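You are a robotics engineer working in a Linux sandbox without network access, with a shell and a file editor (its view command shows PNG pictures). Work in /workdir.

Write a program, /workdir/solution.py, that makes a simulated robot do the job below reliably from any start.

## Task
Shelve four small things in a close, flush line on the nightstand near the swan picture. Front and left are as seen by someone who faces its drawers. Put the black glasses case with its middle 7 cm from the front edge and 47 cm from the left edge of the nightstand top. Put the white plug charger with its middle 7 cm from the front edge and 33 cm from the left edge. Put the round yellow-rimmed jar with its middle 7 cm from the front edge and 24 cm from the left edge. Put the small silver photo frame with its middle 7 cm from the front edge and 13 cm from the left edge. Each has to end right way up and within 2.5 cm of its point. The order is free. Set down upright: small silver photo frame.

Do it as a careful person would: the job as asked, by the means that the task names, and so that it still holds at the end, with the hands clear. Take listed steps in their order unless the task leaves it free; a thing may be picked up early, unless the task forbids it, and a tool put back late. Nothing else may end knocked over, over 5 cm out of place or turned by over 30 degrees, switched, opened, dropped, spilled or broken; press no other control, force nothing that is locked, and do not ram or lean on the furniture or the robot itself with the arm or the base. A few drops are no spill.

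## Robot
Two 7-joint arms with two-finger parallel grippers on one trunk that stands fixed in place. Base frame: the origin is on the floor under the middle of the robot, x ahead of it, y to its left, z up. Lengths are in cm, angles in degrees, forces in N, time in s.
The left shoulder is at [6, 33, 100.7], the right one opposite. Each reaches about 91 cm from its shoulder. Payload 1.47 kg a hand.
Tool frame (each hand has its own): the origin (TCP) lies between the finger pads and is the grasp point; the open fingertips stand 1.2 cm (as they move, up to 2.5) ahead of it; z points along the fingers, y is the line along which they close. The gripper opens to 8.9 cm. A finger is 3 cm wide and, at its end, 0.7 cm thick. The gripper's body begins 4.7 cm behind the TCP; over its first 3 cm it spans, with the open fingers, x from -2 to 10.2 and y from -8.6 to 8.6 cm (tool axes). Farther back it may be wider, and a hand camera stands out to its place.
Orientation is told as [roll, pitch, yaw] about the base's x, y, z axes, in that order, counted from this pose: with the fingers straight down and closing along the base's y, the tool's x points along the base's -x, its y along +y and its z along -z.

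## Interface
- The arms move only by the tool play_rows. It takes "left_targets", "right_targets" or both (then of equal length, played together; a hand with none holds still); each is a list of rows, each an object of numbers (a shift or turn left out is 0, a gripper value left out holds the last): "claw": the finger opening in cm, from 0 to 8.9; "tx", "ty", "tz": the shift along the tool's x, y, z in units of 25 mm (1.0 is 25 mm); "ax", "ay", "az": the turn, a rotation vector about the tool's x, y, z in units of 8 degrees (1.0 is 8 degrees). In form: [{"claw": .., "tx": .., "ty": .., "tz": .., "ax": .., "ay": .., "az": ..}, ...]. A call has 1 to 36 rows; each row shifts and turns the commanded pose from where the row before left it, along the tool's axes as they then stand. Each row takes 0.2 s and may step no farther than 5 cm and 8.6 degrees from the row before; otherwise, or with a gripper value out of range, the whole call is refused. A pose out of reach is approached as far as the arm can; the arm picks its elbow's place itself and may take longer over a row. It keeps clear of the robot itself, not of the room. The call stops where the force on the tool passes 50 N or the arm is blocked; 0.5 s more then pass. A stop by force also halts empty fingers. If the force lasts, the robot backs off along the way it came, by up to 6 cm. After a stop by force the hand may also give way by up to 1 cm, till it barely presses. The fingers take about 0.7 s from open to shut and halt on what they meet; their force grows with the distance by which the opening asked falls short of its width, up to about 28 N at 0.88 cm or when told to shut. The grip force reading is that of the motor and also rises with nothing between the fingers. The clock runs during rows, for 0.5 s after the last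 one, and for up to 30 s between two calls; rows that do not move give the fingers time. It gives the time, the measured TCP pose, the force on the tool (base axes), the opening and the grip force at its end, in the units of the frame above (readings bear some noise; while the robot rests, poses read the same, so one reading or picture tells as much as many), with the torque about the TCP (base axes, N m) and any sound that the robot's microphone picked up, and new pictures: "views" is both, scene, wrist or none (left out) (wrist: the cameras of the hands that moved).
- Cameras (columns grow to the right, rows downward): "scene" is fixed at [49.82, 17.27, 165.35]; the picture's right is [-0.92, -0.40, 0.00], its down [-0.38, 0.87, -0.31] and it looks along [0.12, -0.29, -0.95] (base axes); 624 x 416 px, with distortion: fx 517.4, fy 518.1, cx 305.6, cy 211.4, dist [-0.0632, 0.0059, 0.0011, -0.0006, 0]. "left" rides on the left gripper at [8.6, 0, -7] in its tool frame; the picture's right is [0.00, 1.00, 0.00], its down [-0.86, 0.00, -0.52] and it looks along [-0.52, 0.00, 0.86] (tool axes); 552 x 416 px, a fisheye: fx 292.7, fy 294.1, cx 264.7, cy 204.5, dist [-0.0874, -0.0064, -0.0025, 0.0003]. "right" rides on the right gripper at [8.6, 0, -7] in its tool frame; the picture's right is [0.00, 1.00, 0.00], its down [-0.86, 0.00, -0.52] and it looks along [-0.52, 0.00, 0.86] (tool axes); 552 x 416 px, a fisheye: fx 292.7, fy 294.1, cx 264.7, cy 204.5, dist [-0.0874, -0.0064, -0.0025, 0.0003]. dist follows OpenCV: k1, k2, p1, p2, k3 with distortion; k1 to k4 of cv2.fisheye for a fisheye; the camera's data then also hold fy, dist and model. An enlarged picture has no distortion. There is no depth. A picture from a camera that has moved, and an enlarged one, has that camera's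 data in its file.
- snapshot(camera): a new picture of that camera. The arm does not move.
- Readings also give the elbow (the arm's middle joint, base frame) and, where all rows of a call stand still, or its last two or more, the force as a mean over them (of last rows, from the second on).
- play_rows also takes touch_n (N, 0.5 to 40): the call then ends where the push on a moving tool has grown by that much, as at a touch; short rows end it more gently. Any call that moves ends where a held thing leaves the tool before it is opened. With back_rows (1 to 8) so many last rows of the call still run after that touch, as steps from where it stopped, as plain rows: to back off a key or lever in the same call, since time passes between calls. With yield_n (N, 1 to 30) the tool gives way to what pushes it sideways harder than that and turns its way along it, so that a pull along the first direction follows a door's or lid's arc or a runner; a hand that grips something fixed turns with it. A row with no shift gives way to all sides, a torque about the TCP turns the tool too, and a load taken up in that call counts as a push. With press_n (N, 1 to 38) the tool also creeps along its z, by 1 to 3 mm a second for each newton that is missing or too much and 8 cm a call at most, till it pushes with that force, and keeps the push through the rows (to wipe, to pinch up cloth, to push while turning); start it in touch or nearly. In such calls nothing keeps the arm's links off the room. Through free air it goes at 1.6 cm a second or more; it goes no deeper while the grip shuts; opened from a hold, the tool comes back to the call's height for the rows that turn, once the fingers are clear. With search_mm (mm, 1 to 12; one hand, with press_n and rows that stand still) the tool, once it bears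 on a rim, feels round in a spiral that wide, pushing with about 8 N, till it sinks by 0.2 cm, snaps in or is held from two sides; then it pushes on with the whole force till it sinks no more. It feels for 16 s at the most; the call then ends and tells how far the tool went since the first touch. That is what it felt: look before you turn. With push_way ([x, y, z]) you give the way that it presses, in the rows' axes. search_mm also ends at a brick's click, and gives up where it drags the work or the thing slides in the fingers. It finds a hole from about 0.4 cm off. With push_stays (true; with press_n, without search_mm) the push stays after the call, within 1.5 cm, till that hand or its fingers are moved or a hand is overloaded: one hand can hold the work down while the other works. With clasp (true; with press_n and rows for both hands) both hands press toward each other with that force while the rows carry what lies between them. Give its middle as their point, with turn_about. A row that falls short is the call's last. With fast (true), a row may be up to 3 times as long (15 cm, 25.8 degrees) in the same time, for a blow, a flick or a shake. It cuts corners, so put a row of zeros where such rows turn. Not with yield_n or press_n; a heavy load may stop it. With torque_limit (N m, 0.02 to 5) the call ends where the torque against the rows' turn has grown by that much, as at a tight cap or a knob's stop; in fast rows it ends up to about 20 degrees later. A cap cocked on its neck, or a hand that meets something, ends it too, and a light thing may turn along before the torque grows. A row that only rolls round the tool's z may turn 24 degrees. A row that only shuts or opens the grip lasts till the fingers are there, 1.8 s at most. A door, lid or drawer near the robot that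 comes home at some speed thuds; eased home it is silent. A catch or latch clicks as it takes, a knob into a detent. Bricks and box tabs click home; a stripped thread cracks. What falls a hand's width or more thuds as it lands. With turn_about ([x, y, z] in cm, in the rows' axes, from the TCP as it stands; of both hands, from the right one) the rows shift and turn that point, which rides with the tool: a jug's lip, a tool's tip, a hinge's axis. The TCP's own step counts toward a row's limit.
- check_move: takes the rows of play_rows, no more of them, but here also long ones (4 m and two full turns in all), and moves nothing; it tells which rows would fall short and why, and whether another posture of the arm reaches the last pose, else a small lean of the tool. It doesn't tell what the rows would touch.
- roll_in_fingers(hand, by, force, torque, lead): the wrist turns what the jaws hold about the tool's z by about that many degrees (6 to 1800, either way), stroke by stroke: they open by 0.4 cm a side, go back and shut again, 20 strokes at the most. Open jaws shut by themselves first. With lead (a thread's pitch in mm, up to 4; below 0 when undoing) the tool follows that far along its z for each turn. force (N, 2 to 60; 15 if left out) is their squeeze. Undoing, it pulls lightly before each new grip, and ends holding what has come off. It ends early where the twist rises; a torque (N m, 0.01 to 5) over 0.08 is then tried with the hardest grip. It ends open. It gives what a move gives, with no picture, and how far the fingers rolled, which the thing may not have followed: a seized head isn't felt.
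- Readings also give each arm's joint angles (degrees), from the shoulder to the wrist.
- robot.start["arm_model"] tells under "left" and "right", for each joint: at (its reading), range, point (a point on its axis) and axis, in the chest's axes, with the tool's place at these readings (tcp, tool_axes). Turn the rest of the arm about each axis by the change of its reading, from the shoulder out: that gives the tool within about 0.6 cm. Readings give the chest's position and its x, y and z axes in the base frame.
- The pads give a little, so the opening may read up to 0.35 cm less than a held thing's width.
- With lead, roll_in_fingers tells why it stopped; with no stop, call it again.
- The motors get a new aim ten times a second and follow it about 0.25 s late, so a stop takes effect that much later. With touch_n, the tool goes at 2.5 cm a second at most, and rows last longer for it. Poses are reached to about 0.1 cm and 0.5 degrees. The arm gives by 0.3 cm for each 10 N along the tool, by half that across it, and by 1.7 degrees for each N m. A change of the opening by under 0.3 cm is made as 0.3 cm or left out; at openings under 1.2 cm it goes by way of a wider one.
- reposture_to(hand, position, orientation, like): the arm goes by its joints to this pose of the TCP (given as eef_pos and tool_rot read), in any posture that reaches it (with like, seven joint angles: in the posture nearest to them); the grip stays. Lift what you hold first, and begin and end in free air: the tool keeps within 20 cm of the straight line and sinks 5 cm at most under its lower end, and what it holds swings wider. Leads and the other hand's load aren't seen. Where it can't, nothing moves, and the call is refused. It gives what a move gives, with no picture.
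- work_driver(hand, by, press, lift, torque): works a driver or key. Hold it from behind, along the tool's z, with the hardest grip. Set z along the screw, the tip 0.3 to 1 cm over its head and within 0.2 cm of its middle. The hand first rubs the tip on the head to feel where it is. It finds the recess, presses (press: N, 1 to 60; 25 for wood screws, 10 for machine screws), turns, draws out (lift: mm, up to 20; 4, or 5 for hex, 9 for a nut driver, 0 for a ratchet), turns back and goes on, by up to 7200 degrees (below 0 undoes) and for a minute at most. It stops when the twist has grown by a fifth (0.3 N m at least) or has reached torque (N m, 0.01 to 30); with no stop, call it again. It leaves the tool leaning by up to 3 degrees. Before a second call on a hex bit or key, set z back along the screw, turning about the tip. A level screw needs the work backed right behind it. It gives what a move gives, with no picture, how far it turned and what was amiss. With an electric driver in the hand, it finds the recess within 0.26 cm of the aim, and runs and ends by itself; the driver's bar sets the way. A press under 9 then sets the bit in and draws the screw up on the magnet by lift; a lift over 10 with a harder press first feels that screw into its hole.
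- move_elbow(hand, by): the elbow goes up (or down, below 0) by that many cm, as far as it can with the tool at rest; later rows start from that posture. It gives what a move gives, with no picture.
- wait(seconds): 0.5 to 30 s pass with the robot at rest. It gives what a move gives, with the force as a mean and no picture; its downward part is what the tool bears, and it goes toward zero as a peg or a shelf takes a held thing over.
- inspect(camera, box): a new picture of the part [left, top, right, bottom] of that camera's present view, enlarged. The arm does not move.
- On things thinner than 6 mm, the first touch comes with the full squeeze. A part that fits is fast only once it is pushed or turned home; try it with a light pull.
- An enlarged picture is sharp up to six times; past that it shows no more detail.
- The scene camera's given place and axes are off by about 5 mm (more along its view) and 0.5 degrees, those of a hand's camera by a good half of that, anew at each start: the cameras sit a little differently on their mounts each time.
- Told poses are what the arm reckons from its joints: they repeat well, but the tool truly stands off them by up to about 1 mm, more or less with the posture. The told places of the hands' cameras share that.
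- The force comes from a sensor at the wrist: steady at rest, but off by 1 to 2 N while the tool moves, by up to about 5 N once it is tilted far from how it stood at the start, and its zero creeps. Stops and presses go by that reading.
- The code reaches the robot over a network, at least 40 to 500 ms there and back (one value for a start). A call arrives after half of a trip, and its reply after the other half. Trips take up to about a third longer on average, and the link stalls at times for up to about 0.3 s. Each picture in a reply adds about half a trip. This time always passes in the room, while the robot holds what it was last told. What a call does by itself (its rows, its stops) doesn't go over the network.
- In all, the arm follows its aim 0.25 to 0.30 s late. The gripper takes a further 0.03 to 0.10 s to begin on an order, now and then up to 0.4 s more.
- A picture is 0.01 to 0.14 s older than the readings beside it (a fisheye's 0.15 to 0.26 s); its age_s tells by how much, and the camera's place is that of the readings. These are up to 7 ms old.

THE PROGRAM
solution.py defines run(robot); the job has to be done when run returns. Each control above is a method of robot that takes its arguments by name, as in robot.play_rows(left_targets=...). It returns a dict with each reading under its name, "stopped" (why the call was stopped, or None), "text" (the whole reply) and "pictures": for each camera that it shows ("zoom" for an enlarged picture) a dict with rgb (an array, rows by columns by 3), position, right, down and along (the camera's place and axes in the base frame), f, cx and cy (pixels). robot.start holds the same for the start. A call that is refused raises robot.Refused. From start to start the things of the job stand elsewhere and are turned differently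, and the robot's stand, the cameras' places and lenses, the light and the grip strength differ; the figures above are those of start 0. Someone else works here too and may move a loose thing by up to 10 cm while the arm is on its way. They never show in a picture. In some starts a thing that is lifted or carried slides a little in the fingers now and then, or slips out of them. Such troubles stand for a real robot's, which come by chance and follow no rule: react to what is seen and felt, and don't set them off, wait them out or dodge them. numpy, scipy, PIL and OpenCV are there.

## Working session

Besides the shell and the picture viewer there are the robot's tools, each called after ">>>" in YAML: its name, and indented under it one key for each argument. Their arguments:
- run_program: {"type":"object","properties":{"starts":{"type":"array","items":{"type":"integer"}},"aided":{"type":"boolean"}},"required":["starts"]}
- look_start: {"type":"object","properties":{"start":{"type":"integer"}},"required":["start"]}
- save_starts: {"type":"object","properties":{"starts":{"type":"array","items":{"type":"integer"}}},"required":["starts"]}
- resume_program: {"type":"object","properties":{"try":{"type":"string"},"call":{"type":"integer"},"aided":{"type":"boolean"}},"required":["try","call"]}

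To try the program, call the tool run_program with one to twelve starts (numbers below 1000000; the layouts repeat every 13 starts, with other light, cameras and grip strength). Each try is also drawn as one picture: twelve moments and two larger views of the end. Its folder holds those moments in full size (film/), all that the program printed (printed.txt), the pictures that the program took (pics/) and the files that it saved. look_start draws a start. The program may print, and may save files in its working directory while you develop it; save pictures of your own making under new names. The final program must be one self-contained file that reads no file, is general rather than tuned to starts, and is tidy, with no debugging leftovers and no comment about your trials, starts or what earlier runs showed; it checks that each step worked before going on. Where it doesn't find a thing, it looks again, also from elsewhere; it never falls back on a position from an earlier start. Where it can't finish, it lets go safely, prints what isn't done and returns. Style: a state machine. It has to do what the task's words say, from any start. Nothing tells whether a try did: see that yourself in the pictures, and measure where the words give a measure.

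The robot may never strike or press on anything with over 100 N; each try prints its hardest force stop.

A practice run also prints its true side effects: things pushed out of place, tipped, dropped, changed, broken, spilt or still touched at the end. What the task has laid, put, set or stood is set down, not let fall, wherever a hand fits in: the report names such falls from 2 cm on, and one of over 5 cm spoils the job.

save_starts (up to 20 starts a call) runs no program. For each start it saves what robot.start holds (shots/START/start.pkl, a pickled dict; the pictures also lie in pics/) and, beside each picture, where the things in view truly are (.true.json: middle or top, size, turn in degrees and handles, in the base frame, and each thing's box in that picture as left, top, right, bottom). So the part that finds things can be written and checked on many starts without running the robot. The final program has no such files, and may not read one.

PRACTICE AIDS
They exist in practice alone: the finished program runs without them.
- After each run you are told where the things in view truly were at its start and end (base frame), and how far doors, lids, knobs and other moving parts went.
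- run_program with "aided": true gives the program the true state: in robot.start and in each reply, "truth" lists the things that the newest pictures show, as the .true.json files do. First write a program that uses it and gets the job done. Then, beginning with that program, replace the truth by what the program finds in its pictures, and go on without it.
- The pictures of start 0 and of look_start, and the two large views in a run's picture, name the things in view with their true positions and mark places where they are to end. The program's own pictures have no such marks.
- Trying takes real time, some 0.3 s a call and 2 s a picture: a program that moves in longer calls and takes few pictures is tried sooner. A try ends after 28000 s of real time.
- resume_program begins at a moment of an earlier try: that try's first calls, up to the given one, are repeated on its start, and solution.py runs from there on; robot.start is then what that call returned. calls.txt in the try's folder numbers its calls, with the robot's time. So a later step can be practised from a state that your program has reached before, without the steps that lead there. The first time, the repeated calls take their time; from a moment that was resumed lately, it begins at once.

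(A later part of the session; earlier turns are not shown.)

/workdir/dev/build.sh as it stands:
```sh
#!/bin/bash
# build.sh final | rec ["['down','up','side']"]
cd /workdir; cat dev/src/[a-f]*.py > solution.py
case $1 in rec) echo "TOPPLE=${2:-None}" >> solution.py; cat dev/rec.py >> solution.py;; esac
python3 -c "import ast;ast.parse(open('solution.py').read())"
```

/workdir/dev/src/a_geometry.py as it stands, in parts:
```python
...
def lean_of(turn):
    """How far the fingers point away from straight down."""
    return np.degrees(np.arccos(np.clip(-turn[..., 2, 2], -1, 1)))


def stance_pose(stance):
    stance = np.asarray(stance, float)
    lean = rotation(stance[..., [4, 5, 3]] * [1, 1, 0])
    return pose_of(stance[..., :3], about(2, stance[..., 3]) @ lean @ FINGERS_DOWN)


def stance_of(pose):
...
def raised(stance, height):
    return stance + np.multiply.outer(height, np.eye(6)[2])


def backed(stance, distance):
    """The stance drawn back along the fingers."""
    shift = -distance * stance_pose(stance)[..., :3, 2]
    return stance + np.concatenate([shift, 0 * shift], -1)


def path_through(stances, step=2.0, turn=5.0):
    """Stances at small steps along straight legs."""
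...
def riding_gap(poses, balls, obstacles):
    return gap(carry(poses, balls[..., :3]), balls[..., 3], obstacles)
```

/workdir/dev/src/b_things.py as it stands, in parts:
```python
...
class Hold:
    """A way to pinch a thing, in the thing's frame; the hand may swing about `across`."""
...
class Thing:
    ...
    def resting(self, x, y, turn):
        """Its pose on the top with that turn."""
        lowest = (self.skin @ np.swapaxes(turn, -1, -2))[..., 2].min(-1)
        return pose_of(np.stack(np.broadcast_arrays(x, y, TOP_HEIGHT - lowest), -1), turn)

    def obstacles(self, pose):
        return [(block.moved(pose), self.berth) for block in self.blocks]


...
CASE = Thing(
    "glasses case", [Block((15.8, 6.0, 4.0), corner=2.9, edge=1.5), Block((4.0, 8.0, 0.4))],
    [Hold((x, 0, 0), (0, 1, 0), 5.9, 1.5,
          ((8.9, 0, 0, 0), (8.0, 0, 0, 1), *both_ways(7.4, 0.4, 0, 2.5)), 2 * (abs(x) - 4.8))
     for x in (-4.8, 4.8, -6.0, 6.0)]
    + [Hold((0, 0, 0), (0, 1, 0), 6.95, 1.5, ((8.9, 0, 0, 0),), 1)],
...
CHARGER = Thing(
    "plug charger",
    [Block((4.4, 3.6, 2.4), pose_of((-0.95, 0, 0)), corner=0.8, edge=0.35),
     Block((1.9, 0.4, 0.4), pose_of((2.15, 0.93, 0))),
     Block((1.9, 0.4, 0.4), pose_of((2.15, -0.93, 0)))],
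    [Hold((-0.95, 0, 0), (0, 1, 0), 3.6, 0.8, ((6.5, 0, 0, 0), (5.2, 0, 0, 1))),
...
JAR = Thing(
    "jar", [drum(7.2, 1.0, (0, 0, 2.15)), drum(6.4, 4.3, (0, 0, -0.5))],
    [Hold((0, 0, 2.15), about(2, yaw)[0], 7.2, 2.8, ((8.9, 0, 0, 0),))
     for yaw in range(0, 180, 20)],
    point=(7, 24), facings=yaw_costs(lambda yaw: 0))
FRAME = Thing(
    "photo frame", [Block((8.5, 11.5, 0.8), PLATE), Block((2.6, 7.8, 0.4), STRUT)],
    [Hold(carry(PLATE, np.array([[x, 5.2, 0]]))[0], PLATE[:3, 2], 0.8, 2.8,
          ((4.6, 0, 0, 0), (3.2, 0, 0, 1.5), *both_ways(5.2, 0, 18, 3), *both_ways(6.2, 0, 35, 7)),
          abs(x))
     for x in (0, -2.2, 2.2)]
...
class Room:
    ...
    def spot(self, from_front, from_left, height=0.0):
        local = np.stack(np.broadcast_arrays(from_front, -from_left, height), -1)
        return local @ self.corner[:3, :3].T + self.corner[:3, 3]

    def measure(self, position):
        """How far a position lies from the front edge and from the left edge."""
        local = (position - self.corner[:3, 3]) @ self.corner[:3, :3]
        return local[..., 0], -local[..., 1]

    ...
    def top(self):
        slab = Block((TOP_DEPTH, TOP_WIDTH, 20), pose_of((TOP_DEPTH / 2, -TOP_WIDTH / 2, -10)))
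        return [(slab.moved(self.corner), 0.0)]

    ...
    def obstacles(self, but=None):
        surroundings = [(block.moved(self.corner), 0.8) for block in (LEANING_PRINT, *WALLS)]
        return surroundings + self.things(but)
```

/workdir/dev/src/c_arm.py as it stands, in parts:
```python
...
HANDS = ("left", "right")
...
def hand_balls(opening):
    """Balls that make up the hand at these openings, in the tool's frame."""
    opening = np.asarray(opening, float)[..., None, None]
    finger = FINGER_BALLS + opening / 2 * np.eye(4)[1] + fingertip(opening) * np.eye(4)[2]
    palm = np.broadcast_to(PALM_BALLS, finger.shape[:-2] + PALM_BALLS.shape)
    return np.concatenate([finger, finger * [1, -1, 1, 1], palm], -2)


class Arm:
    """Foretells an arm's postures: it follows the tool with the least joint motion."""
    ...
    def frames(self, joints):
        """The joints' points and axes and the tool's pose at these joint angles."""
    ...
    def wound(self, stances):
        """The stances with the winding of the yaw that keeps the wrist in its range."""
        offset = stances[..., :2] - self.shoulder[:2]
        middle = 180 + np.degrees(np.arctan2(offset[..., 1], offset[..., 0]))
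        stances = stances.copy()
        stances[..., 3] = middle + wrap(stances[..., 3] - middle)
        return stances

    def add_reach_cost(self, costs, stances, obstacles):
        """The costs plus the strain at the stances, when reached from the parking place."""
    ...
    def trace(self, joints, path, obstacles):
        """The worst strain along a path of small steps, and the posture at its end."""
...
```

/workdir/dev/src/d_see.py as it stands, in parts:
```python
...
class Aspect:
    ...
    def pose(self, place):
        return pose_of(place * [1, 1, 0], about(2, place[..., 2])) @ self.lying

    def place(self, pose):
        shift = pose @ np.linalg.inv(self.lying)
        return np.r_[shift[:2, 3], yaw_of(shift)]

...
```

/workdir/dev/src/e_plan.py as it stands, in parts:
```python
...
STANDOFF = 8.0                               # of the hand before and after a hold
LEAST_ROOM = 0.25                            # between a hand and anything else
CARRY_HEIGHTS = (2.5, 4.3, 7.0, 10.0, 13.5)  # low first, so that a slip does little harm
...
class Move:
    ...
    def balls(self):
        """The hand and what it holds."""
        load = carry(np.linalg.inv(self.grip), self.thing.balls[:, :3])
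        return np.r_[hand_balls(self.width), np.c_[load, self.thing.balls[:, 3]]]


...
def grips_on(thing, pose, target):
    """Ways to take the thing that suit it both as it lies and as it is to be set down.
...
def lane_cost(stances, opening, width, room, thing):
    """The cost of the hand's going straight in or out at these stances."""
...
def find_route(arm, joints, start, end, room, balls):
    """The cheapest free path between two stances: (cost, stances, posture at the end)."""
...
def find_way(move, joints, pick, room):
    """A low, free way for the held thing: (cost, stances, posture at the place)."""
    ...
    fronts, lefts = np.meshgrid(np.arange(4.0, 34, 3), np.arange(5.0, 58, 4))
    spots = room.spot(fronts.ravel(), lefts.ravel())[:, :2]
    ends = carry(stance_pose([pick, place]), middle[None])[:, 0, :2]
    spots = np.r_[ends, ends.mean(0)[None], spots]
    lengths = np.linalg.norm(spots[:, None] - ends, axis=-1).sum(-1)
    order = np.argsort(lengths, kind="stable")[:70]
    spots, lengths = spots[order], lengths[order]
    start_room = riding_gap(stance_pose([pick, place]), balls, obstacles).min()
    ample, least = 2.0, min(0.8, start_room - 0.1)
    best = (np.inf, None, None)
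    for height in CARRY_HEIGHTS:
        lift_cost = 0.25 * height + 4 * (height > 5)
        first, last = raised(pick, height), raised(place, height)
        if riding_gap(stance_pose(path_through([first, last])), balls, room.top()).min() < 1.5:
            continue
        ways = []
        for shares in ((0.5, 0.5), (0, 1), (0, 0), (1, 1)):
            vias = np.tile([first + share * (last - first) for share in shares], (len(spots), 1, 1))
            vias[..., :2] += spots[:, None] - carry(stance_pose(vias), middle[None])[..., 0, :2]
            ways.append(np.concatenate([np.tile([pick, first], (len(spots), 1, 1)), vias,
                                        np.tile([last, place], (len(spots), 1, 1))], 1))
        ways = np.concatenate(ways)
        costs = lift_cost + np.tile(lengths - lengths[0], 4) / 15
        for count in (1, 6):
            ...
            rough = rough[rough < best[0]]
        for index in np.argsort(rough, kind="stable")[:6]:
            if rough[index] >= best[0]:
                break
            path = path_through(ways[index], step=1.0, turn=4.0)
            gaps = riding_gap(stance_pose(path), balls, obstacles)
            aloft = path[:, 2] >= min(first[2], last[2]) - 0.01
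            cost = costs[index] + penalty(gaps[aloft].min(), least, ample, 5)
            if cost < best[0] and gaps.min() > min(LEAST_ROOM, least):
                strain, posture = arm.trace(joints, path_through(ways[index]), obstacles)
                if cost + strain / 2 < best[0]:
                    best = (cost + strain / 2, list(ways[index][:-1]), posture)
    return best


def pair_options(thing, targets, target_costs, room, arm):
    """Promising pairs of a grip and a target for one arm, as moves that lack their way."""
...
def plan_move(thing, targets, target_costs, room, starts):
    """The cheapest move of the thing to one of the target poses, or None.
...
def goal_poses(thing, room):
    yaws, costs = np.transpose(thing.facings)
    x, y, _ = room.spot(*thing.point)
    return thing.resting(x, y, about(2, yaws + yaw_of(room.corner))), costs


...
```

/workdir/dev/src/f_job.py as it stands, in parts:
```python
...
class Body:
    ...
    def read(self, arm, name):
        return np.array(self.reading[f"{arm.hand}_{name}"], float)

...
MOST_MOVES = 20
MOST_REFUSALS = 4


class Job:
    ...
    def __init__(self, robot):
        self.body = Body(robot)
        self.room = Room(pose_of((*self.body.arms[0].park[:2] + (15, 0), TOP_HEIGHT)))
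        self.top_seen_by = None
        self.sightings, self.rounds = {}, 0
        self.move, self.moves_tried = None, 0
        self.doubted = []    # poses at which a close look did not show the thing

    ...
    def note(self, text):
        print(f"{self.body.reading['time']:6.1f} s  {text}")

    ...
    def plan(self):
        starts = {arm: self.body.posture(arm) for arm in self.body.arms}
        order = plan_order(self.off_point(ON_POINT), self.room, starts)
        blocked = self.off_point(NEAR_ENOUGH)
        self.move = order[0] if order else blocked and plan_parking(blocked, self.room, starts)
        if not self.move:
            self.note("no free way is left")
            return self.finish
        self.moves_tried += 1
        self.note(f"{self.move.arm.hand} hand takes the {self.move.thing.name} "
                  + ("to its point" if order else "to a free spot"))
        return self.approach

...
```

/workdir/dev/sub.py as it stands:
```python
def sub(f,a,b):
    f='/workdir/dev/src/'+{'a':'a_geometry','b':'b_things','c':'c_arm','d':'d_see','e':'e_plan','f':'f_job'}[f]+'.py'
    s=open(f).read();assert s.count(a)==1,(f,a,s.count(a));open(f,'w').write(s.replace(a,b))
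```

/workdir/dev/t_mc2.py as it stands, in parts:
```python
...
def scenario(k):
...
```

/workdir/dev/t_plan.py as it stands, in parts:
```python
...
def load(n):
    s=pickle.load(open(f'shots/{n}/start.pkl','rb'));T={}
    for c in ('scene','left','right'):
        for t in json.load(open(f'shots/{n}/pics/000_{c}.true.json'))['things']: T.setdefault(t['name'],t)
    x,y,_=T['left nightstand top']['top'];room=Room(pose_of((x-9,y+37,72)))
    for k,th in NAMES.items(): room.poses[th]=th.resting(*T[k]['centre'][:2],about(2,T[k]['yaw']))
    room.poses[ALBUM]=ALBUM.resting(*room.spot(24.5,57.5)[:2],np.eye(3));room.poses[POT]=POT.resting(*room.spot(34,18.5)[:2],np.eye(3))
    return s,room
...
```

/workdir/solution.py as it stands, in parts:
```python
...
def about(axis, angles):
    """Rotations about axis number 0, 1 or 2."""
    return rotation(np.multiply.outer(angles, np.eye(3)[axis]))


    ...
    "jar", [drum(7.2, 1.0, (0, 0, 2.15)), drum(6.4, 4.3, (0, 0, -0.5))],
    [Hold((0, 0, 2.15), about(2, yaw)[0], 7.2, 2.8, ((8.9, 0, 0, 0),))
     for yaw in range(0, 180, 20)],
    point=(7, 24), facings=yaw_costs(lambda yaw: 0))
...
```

```bash
grep "STUCK\|PARK\| h7 \| h10 \| h14 " /tmp/mc2.txt | tail -n +12| cut -c1-260; grep -c "glasses case at" /tmp/mc2.txt; cd /workdir; cat > dev/t_dbg.py <<'EOF'
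exec(open('dev/t_mc2.py').read().split("if __name__=='__main__':\n    import os")[0])
for k in map(int,sys.argv[1:]):
    n,th,room,left,starts,text=scenario(k);print(text,{t.name[:5]:np.round(room.measure(p[:3,3]),1).tolist() for t,p in room.poses.items()})
    for t in left:
        if t is not th: P,c=goal_poses(t,room);room.poses[t]=P[c.argmin()]
    T,c=goal_poses(th,room);others=room.obstacles(but=th);pose=room.poses[th]
    grips,entries,widths,openings,costs=grips_on(th,pose,T[0])
    for arm in starts:
        picks=arm.wound(stance_of(pose@entries));l=lane_cost(picks,openings,widths,room,th);r=arm.add_reach_cost(l,picks,others)
        opts=pair_options(th,T,c,room,arm);print('  ',arm.hand,'grips',len(l),'lane',np.isfinite(l).sum(),'reach',np.isfinite(r).sum(),'opts',len(opts))
        for m in opts[:15]:
            hover=backed(m.pick,STANDOFF);_,route,j=find_route(arm,arm.park_joints,arm.park,hover,room,hand_balls(m.opening));why='route'
            if route is not None:
                s,j=arm.trace(j,path_through([hover,m.pick]),others);why='in'
                if np.isfinite(s): cst,way,j=find_way(m,j,m.pick,room);why='way' if way is None else 'ok'
            print('      ',f'{m.cost:.0f}',m.pick[2:].round(),m.place[3:].round(),why,'start_room',riding_gap(stance_pose(m.pick),m.balls(),others).round(2),'up',np.array([riding_gap(stance_pose(raised(m.pick,h)),m.balls(),others) for h in (1,2.5,4.3,7,10)]))
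EOF
OMP_NUM_THREADS=1 timeout 500 python3 dev/t_dbg.py 3 75 249 | cut -c1-200
```

```text
252 L5 photo frame at 14.1,29.0 y-71 gap 0.5 :: PARK jar/l c10 o8.9 lean10 h4 y-90 | photo f/l c2 o4.6 lean23 h4 y-90 | jar/r c1 o8.9 lean20 h2 y-90 98s
349 L11 photo frame at 13.3,25.5 y124 gap 0.7 :: photo f/r c8 o4.6 lean16 h7 y-90 3s
378 L1 glasses case at 26.7,38.6 y1 gap 0.3 :: photo f/r c5 o4.6 lean23 h2 y-30 STUCK ['glasses case'] 6s
97
3 L3 photo frame at 26.8,19.0 y99 gap 1.0 {'glass': [34.0, 18.5], 'plug ': [7.0, 33.0], 'jar': [7.0, 24.0], 'photo': [26.8, 19.0], 'album': [24.5, 57.5]}
   left grips 642 lane 495 reach 245 opts 15
       5 [ 83.  98. -12.  10.] [269. -12.  10.] way start_room 0.37 up [0.1 0.1 0.1 0.6 2.8]
       6 [ 83. 278.  12. -10.] [ 89.  12. -10.] way start_room 0.37 up [0.1 0.1 0.1 0.6 2.8]
       6 [ 83.  98. -12.  10.] [269. -12.  10.] way start_room 0.37 up [0.1 0.1 0.1 0.6 2.8]
       6 [ 83.  97. -12.  20.] [268. -12.  20.] way start_room 0.37 up [0.1 0.1 0.1 0.6 2.8]
       6 [ 83.  97. -12.  20.] [268. -12.  20.] way start_room 0.37 up [0.1 0.1 0.1 0.6 2.8]
       6 [ 83. 278.  12. -10.] [ 89.  12. -10.] way start_room 0.37 up [0.1 0.1 0.1 0.6 2.8]
       6 [ 83. 277.  12. -20.] [ 88.  12. -20.] way start_room 0.37 up [0.1 0.1 0.1 0.6 2.8]
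       6 [ 83.  98. -12.  10.] [254. -12.  10.] way start_room 0.37 up [0.1 0.1 0.1 0.6 2.8]
       6 [ 83. 277.  12. -20.] [ 88.  12. -20.] way start_room 0.37 up [0.1 0.1 0.1 0.6 2.8]
       6 [ 83. 278.  12. -10.] [104.  12. -10.] way start_room 0.37 up [0.1 0.1 0.1 0.6 2.8]
       6 [ 83.  98. -12.  10.] [254. -12.  10.] way start_room 0.37 up [0.1 0.1 0.1 0.6 2.8]
       6 [ 83.  98. -12.  10.] [284. -12.  10.] way start_room 0.37 up [0.1 0.1 0.1 0.6 2.8]
       6 [ 83.  97. -12.  20.] [253. -12.  20.] way start_room 0.37 up [0.1 0.1 0.1 0.6 2.8]
       6 [ 83.  97. -12.  20.] [253. -12.  20.] way start_room 0.37 up [0.1 0.1 0.1 0.6 2.8]
       6 [ 83. 278.  12. -10.] [ 74.  12. -10.] way start_room 0.37 up [0.1 0.1 0.1 0.6 2.8]
   right grips 642 lane 495 reach 56 opts 15
       18 [ 83. 247.  13.  30.] [198.  13.  30.] way start_room -1.66 up [-1.9 -2.  -2.  -0.8  2.1]
       18 [ 83. 248.  13.  39.] [199.  13.  39.] way start_room -0.49 up [-0.8 -0.8 -0.8 -0.1  2.4]
       18 [ 83. 247.  13.  30.] [213.  13.  30.] way start_room -1.66 up [-1.9 -2.  -2.  -0.8  2.1]
       18 [ 83. 265.  13.  39.] [199.  13.  39.] way start_room -0.32 up [-0.7 -0.7 -0.7 -0.   2.4]
       18 [ 83. 247.  13.  30.] [198.  13.  30.] way start_room -0.49 up [-0.8 -0.8 -0.8 -0.1  2.4]
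       18 [ 83. 247.  13.  30.] [228.  13.  30.] way start_room -1.66 up [-1.9 -2.  -2.  -0.8  2.1]
       18 [ 83. 266.  14.  49.] [246.  14.  49.] way start_room 0.27 up [-0.  -0.  -0.   0.5  2.7]
       19 [ 83. 248.  13.  39.] [214.  13.  39.] way start_room -0.49 up [-0.8 -0.8 -0.8 -0.1  2.4]
       19 [ 83. 247.  13.  30.] [213.  13.  30.] way start_room -0.49 up [-0.8 -0.8 -0.8 -0.1  2.4]
       19 [ 83. 266.  14.  49.] [306.  14.  49.] way start_room 0.27 up [-0.  -0.  -0.   0.5  2.7]
       19 [ 83. 248.  13.  39.] [319.  13.  39.] way start_room -0.49 up [-0.8 -0.8 -0.8 -0.1  2.4]
       19 [ 83.  68. -13. -39.] [139. -13. -39.] way start_room -0.49 up [-0.8 -0.8 -0.8 -0.1  2.4]
       19 [ 83. 265.  13.  39.] [304.  13.  39.] way start_room -0.32 up [-0.7 -0.7 -0.7 -0.   2.4]
       19 [ 83.  67. -13. -30.] [138. -13. -30.] way start_room -1.66 up [-1.9 -2.  -2.  -0.8  2.1]
       19 [ 83. 265.  13.  39.] [319.  13.  39.] way start_room -0.32 up [-0.7 -0.7 -0.7 -0.   2.4]
75 L10 jar at 32.8,11.0 y-96 gap 0.4 {'glass': [34.0, 18.5], 'plug ': [7.0, 33.0], 'jar': [32.8, 11.0], 'photo': [28.3, 36.0], 'album': [24.5, 57.5]}
   left grips 234 lane 37 reach 0 opts 0
   right grips 234 lane 37 reach 0 opts 0
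249 L2 jar at 33.6,9.0 y-96 gap 2.4 {'glass': [34.0, 18.5], 'plug ': [7.0, 33.0], 'jar': [33.6, 9.0], 'photo': [29.4, 33.8], 'album': [24.5, 57.5]}
   left grips 234 lane 71 reach 0 opts 0
   right grips 234 lane 71 reach 0 opts 0
```

```bash
cd /workdir/dev; cat > /tmp/e5.py <<'EOF'
exec(open('sub.py').read())
sub('e','''    ample, least = 2.0, min(0.8, start_room - 0.1)
    best = (np.inf, None, None)
    for height in CARRY_HEIGHTS:
        lift_cost = 0.25 * height + 4 * (height > 5)
        first, last = raised(pick, height), raised(place, height)
        if riding_gap(stance_pose(path_through([first, last])), balls, room.top()).min() < 1.5:
            continue
''','''    ample, tightest = 2.0, min(LEAST_ROOM, start_room - 0.4)
    best = (np.inf, None, None)
    for height in CARRY_HEIGHTS:
        lift_cost = 0.25 * height + 4 * (height > 5) + 10 * max(0, -start_room)
        first, last = raised(pick, height), raised(place, height)
        if riding_gap(stance_pose(path_through([first, last])), balls, room.top()).min() < 1.5:
            continue
        lifted_room = riding_gap(stance_pose([first, last]), balls, obstacles).min()
        least = np.clip(lifted_room - 0.1, tightest, 0.8)
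''')
sub('e','''gaps.min() > min(LEAST_ROOM, least):''','''gaps.min() > tightest:''')
sub('f','''            self.note("no free way is left")
            return self.finish
''','''            self.note("no free way shows")
            self.dead_ends += 1
            return self.survey if self.dead_ends < MOST_DEAD_ENDS else self.finish
''')
sub('f','''        self.move, self.moves_tried = None, 0
''','''        self.move, self.moves_tried, self.dead_ends = None, 0, 0
''')
sub('f','''MOST_REFUSALS = 4
''','''MOST_DEAD_ENDS = 3
MOST_REFUSALS = 4
''')
EOF
python3 /tmp/e5.py; cd ..; OMP_NUM_THREADS=1 timeout 570 python3 dev/t_mc2.py k 3 224 32 86 130 132 173 252 349 79 95 | cut -c1-220; OMP_NUM_THREADS=1 python3 dev/t_plan.py 0 1 2 3 4 5 6 7 8 9 10 11 12
```

```text
3 L3 photo frame at 26.8,19.0 y99 gap 1.0 :: photo f/l c11 o4.6 lean23 h2 y-90 3s
224 L3 photo frame at 25.9,19.9 y66 gap 0.6 :: photo f/l c10 o4.6 lean16 h2 y-90 4s
32 L6 photo frame at 12.2,30.8 y-89 gap 0.4 :: photo f/r c6 o4.6 lean16 h7 y-90 4s
86 L8 photo frame at 27.3,21.8 y-22 gap 1.5 :: photo f/l c9 o4.6 lean32 h2 y-90 2s
130 L0 photo frame at 24.8,18.6 y130 gap 1.3 :: photo f/l c9 o4.6 lean32 h2 y-120 | jar/l c2 o8.9 lean20 h2 y-45 9s
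132 L2 photo frame at 30.7,24.9 y-7 gap 0.9 :: photo f/r c22 o5.2 lean41 h2 y0 6s
173 L4 photo frame at 14.7,27.7 y-167 gap 0.4 :: photo f/r c7 o4.6 lean12 h7 y-90 4s
252 L5 photo frame at 14.1,29.0 y-71 gap 0.5 :: photo f/l c7 o4.6 lean23 h7 y-90 3s
349 L11 photo frame at 13.3,25.5 y124 gap 0.7 :: photo f/l c7 o4.6 lean16 h2 y-90 3s
79 L1 plug charger at 27.7,14.8 y-90 gap 1.2 :: jar/l c3 o8.9 lean30 h4 y-75 | glasses/r c13 o7.4 lean10 h4 y-90 | plug ch/l c26 o8.6 lean50 h7 y-90 | photo f/r c5 o4.6 lean23 h2 y-30 18s
95 L4 plug charger at 17.2,5.6 y-91 gap 2.1 :: jar/l c1 o8.9 lean10 h2 y-90 | plug ch/l c7 o6.5 lean10 h7 y-90 | photo f/r c2 o4.6 lean16 h2 y-90 13s
0 glasses/r c3 o8.9 lean0 h2 y-90 | plug ch/r c1 o6.5 lean0 h2 y-90 | photo f/l c3 o4.6 lean23 h2 y-105 | jar/l c2 o8.9 lean20 h2 y-30 4s
1 plug ch/l c11 o7.6 lean30 h2 y-90 | jar/l c2 o8.9 lean30 h2 y-120 | glasses/r c13 o7.4 lean10 h4 y-90 | photo f/r c5 o4.6 lean23 h2 y-30 16s
2 glasses/r c3 o8.9 lean0 h2 y-90 | plug ch/l c1 o6.5 lean10 h2 y-90 | jar/l c2 o8.9 lean20 h2 y-135 | photo f/r c13 o5.2 lean41 h2 y-15 17s
3 glasses/r c3 o8.9 lean0 h2 y-90 | plug ch/l c1 o6.5 lean0 h2 y-90 | jar/l c1 o8.9 lean10 h2 y-90 | photo f/l c5 o4.6 lean32 h2 y-90 10s
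4 glasses/r c3 o8.9 lean0 h2 y-90 | plug ch/l c1 o6.5 lean10 h2 y-90 | jar/l c1 o8.9 lean10 h2 y-105 | photo f/r c2 o4.6 lean16 h2 y-90 20s
5 glasses/r c4 o8.9 lean0 h4 y-90 | plug ch/l c1 o6.5 lean0 h2 y-90 | jar/l c1 o8.9 lean10 h2 y-90 | photo f/l c6 o4.6 lean51 h2 y-90 5s
6 plug ch/l c1 o6.5 lean10 h2 y-90 | jar/l c1 o8.9 lean10 h2 y-90 | photo f/l c3 o4.6 lean32 h2 y-90 | glasses/r c13 o7.4 lean10 h4 y-90 15s
7 plug ch/r c1 o6.5 lean0 h2 y-90 | jar/l c1 o8.9 lean10 h2 y-105 | photo f/r c2 o4.6 lean16 h2 y-90 | glasses/r c8 o7.4 lean0 h4 y90 23s
8 glasses/r c3 o8.9 lean0 h2 y-90 | plug ch/l c1 o6.5 lean0 h2 y-90 | jar/l c1 o8.9 lean10 h2 y-90 | photo f/l c3 o4.6 lean32 h2 y-90 4s
9 glasses/r c3 o8.9 lean0 h2 y-90 | plug ch/r c1 o6.5 lean0 h2 y-90 | jar/l c2 o8.9 lean20 h2 y-135 | photo f/r c11 o6.2 lean32 h2 y-90 6s
10 glasses/r c3 o8.9 lean0 h2 y-90 | plug ch/r c1 o6.5 lean0 h2 y-90 | jar/l c1 o8.9 lean10 h2 y-105 | photo f/r c5 o4.6 lean32 h2 y-30 16s
11 plug ch/l c1 o6.5 lean0 h2 y-90 | glasses/r c10 o7.4 lean10 h4 y-90 | jar/l c1 o8.9 lean10 h2 y-90 | photo f/r c2 o4.6 lean16 h2 y-90 14s
12 jar/l c1 o8.9 lean10 h2 y-90 | glasses/r c3 o8.9 lean0 h2 y-90 | photo f/l c4 o4.6 lean41 h2 y-90 | plug ch/l c13 o8.6 lean20 h2 y-30 15s
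```

```bash
cd /workdir; cat > dev/t_far.py <<'EOF'
exec(open('dev/t_plan.py').read().split("if __name__")[0])
s,room=load(2);arms=[Arm(h,s) for h in HANDS];starts={a:(a.park_joints,a.park) for a in arms};a=arms[0]
J=np.tile(a.park_joints,(13,1));J[:,3]=np.arange(0,65,5);p,_,t=a.frames(J);print(np.linalg.norm(p[:,5]-p[:,0],axis=1),a.low,a.high)
for th in (CHARGER,CASE,FRAME): P,c=goal_poses(th,room);room.poses[th]=P[c.argmin()]
for variant in (0,1):
    if variant: JAR.holds=JAR.holds+[Hold(h.spot,h.across,h.width,0.7,h.entries,4) for h in JAR.holds]
    for v in (3,9):
        out=[]
        for u in (28,30,31,32,33,34):
            room.poses[JAR]=JAR.resting(*room.spot(u,v)[:2],np.eye(3));m=plan_move(JAR,*goal_poses(JAR,room),room,starts)
            out.append(f"{u}:"+(f"c{m.cost:.0f} lean{lean_of(stance_pose(m.pick)):.0f} z{m.pick[2]:.1f}" if m else '-'))
        print(variant,v,' | '.join(out))
EOF
OMP_NUM_THREADS=1 timeout 570 python3 dev/t_far.py
```

```text
[63.6 64.1 64.5 64.7 64.9 64.9 64.8 64.5 64.2 63.7 63.1 62.4 61.5] [-175. -116. -175.   -3. -175.  -95. -175.] [175. 118. 175. 181. 175. 178. 175.]
0 3 28:c4 lean30 z75.9 | 30:c6 lean30 z75.9 | 31:c9 lean30 z75.9 | 32:c11 lean40 z76.0 | 33:c15 lean40 z76.0 | 34:c22 lean50 z76.2
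0 9 28:c5 lean30 z75.9 | 30:c12 lean40 z76.0 | 31:c16 lean40 z76.0 | 32:c31 lean50 z76.2 | 33:- | 34:-
1 3 28:c4 lean30 z75.9 | 30:c6 lean30 z75.9 | 31:c9 lean30 z75.9 | 32:c10 lean40 z77.6 | 33:c10 lean40 z77.6 | 34:c12 lean40 z77.6
1 9 28:c5 lean30 z75.9 | 30:c10 lean30 z77.7 | 31:c11 lean40 z77.6 | 32:c14 lean40 z77.6 | 33:c21 lean40 z77.6 | 34:c26 lean50 z77.5
```

```bash
cd /workdir/dev; cat > /tmp/e6.py <<'EOF'
exec(open('sub.py').read())
sub('b','''    [Hold((0, 0, 2.15), about(2, yaw)[0], 7.2, 2.8, ((8.9, 0, 0, 0),))
     for yaw in range(0, 180, 20)],''','''    [Hold((0, 0, 2.15), about(2, yaw)[0], 7.2, depth, ((8.9, 0, 0, 0),), cost)
     for yaw in range(0, 180, 20) for depth, cost in ((2.8, 0), (1.0, 6))],''')
EOF
python3 /tmp/e6.py; ./build.sh rec; cat >> ../solution.py <<'EOF'
JAR.holds=[h for h in JAR.holds if h.depth<2]
_lc=lane_cost
def lane_cost(stances,opening,width,room,thing):
    c=_lc(stances,opening,width,room,thing)
    return c+(thing is JAR)*np.abs(lean_of(stance_pose(stances))-40)/3
EOF
cd ..; sed -i 's/for variant in (0,1)/for variant in (0,)/' dev/t_far.py; OMP_NUM_THREADS=1 python3 dev/t_far.py | tail -2
```

```text
0 3 28:c4 lean30 z75.9 | 30:c6 lean30 z75.9 | 31:c9 lean30 z75.9 | 32:c11 lean40 z76.0 | 33:c15 lean40 z76.0 | 34:c15 lean40 z77.4
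0 9 28:c5 lean30 z75.9 | 30:c12 lean40 z76.0 | 31:c14 lean40 z77.4 | 32:c18 lean40 z77.4 | 33:c27 lean50 z77.3 | 34:c30 lean50 z77.3
```

>>> run_program:
  starts: [67,78,137]
  aided: true

```text
start 67: the program ran to its end; ended at 477 s after 124 calls; force stops 0; side effects: none; picture: runs/020_start67/film.png
truly, at the start (base frame, cm): glasses case middle [65.1, -7.9, 74.0], turned 0.0 degrees; left nightstand top top [65.0, -15.0, 72.0], turned -90.0 degrees; plug charger middle [58.0, 18.4, 73.2], turned -90.0 degrees; body butter jar middle [80.0, 14.0, 74.5], turned -90.0 degrees; small silver photo frame middle [85.4, -11.8, 77.7], turned -27.0 degrees; lid middle [80.0, 14.0, 76.8], turned -90.0 degrees; small glass pot middle [90.0, 3.5, 75.7], turned -90.0 degrees
truly, at the end (base frame, cm): glasses case middle [63.0, -24.5, 74.0], turned 87.0 degrees; left nightstand top top [65.0, -15.0, 72.0], turned -90.0 degrees; plug charger middle [62.9, -11.1, 73.2], turned -90.0 degrees; body butter jar middle [63.0, -2.2, 74.5], turned -91.0 degrees; small silver photo frame middle [63.2, 8.8, 77.7], turned -15.0 degrees
truly, parts that move: left felt-lined drawer slides from 0 (shut) to 270 (open) mm: 0 at the start, 0 to 0 on the way, 0 at the end; left pull-out tray slides from 0 (shut) to 260 (open) mm: 0 at the start, 0 to 0 on the way, 0 at the end; upper left bedside drawer slides from 0 (shut) to 300 (open) mm: 0 at the start, 0 to 0 on the way, 0 at the end

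start 78: the program ran to its end; ended at 265 s after 90 calls; force stops 0; side effects: none; picture: runs/020_start78/film.png
truly, at the start (base frame, cm): glasses case middle [64.1, -13.7, 74.0], turned 0.0 degrees; left nightstand top top [65.0, -15.0, 72.0], turned -90.0 degrees; plug charger middle [58.3, -0.6, 73.2], turned -90.0 degrees; body butter jar middle [80.0, 14.0, 74.5], turned -90.0 degrees; small silver photo frame middle [75.0, 0.3, 77.7], turned 137.0 degrees; lid middle [80.0, 14.0, 76.8], turned -90.0 degrees
truly, at the end (base frame, cm): glasses case middle [63.2, -24.8, 74.0], turned 87.0 degrees; left nightstand top top [65.0, -15.0, 72.0], turned -90.0 degrees; plug charger middle [63.0, -10.9, 73.2], turned -90.0 degrees; body butter jar middle [63.0, -2.0, 74.5], turned -120.0 degrees; small silver photo frame middle [63.0, 9.4, 77.7], turned -105.0 degrees
truly, parts that move: left felt-lined drawer slides from 0 (shut) to 270 (open) mm: 0 at the start, 0 to 0 on the way, 0 at the end; left pull-out tray slides from 0 (shut) to 260 (open) mm: 0 at the start, 0 to 0 on the way, 0 at the end; upper left bedside drawer slides from 0 (shut) to 300 (open) mm: 0 at the start, 0 to 0 on the way, 0 at the end

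start 137: the program ran to its end; ended at 261 s after 92 calls; force stops 0; side effects: none; picture: runs/020_start137/film.png
truly, at the start (base frame, cm): glasses case middle [76.2, -20.1, 74.0], turned 0.0 degrees; left nightstand top top [60.0, -20.0, 72.0], turned -90.0 degrees; plug charger middle [58.0, 11.0, 73.2], turned -90.0 degrees; body butter jar middle [75.0, 9.0, 74.5], turned -90.0 degrees; small silver photo frame middle [71.6, -5.4, 77.7], turned -178.0 degrees; lid middle [75.0, 9.0, 76.8], turned -90.0 degrees
truly, at the end (base frame, cm): glasses case middle [58.0, -30.3, 74.0], turned -92.0 degrees; left nightstand top top [60.0, -20.0, 72.0], turned -90.0 degrees; plug charger middle [58.0, -16.0, 73.2], turned -90.0 degrees; body butter jar middle [57.9, -7.2, 74.5], turned -91.0 degrees; small silver photo frame middle [57.8, 4.1, 77.7], turned -90.0 degrees; lid middle [57.9, -7.2, 76.8], turned -91.0 degrees
truly, parts that move: left felt-lined drawer slides from 0 (shut) to 270 (open) mm: 0 at the start, 0 to 0 on the way, 0 at the end; left pull-out tray slides from 0 (shut) to 260 (open) mm: 0 at the start, 0 to 0 on the way, 0 at the end; upper left bedside drawer slides from 0 (shut) to 300 (open) mm: 0 at the start, 0 to 0 on the way, 0 at the end
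```

```bash
cd /workdir/dev; python3 summ.py 020; echo; for s in 67 78 137; do grep -A14 "takes the jar" ../runs/020_start$s/log.txt | grep "grasp\|transport\|set_down" | cut -c1-170; done; grep -o "SEE lamp [^|]*" ../runs/020_start137/log.txt; ./build.sh final; cd ..; awk 'length>100{print FILENAME": "FNR}' solution.py; cp solution.py dev/cand_021.py; tail -3 solution.py
```

```text
020_start67 cpu 159 r:case | the hand met something on its way in | r:case | MOVED | r:case | l:charger | l:jar | r:frame | MOVED | r:frame => ok 4 0.8
020_start78 cpu 35 r:case | r:charger | l:jar | l:frame => ok 4 0.5
020_start137 cpu 48 r:case | r:charger | l:jar | r:frame => ok 4 0.2
top [(0.45, '78'), (0.46, '137'), (0.52, '137')]; lamp [(0.63, '137'), (0.64, '67'), (0.64, '78')]; jar [(0.7, '78'), (0.71, '78'), (0.72, '137')]; frame [(0.41, '67'), (0.44, '67'), (0.45, '67')]; frame lead [(0.48, '67'), (0.48, '67'), (0.5, '67')]; charger [(1.0, '67'), (1.07, '137'), (1.16, '67')]; charger lead [(1.15, '137'), (1.36, '137'), (1.38, '67')]; pot [(0.62, '137'), (0.62, '137'), (0.65, '137')]; case [(0.52, '67'), (0.57, '67'), (0.58, '67')]; pres case [(0.51, '67'), (0.51, '67'), (0.72, '67')]; pres charger [(1.0, '137'), (1.0, '137'), (1.0, '67')]; pres jar [(0.93, '67'), (0.97, '67'), (0.97, '78')]; pres frame [(0.54, '67'), (0.59, '67'), (0.67, '67')]; 
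      #82 grasp play l 322.2 [79.48, 14.2, 77.36] [0.2, -40.0, -40.4] F[0.0, -0.5, 0.5] w7.17 g19.6 
      #83 transport play l 328.0 [62.51, -1.82, 79.86] [0.1, -39.9, -40.5] F[-0.3, -0.7, -1.1] w7.17 g19.9 
      #84 set_down play l 329.7 [62.49, -1.81, 78.64] [-0.4, -40.1, -39.6] F[-0.1, -0.7, -1.1] w7.17 g20.1 
      #85 set_down play l 332.9 [62.53, -1.85, 77.36] [0.2, -39.9, -40.5] F[-0.5, -0.6, 0.5] w7.17 g19.6 stopped in row 13 (left hand): the force on the tool changed by a
      #86 set_down play l 333.9 [62.53, -1.85, 77.35] [0.2, -39.9, -40.4] F[-0.2, -0.7, 0.0] w8.87 g0.0 
      #57 grasp play l 161.9 [79.48, 14.44, 77.38] [-0.2, -40.1, -39.8] F[0.6, -0.6, 1.9] w7.17 g20.8 
      #58 transport play l 168.3 [62.71, -1.4, 79.74] [0.5, -40.0, -70.2] F[0.6, 0.1, 0.6] w7.17 g21.2 
      #59 set_down play l 169.9 [62.78, -1.42, 78.65] [0.0, -40.0, -69.9] F[0.7, -0.1, 0.5] w7.17 g21.1 
      #60 set_down play l 172.9 [62.81, -1.39, 77.39] [-0.1, -40.1, -69.9] F[0.9, -0.2, 2.0] w7.17 g20.9 stopped in row 12 (left hand): the force on the tool changed by a
      #61 set_down play l 174.2 [62.81, -1.39, 77.38] [-0.1, -40.1, -69.9] F[0.8, 0.0, 1.6] w8.88 g0.2 
      #59 grasp play l 177.8 [74.58, 9.59, 77.45] [-0.2, -40.2, -79.7] F[-0.4, -0.4, 1.2] w7.03 g28.0 
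      #60 transport play l 183.6 [57.69, -6.51, 79.78] [0.2, -40.0, -80.0] F[-0.1, -0.5, -0.6] w7.03 g27.9 
      #61 set_down play l 185.2 [57.77, -6.59, 78.68] [0.2, -40.0, -80.0] F[0.1, -0.2, -0.7] w7.03 g27.7 
      #62 set_down play l 188.1 [57.76, -6.51, 77.46] [-0.1, -40.2, -79.3] F[-0.2, -0.5, 0.8] w7.03 g28.1 stopped in row 12 (left hand): the force on the tool changed by 
      #63 set_down play l 189.2 [57.76, -6.51, 77.45] [-0.1, -40.2, -79.3] F[0.0, -0.1, 0.5] w8.88 g0.1 
SEE lamp [24.4, 57.2] y0 s0.69 
SEE lamp [24.4, 57.4] y0 s0.71 
SEE lamp [24.4, 57.4] y0 s0.71 
SEE lamp [24.4, 57.3] y0 s0.72 
SEE lamp [24.4, 57.2] y0 s0.63 

def run(robot):
    Job(robot).run()
```

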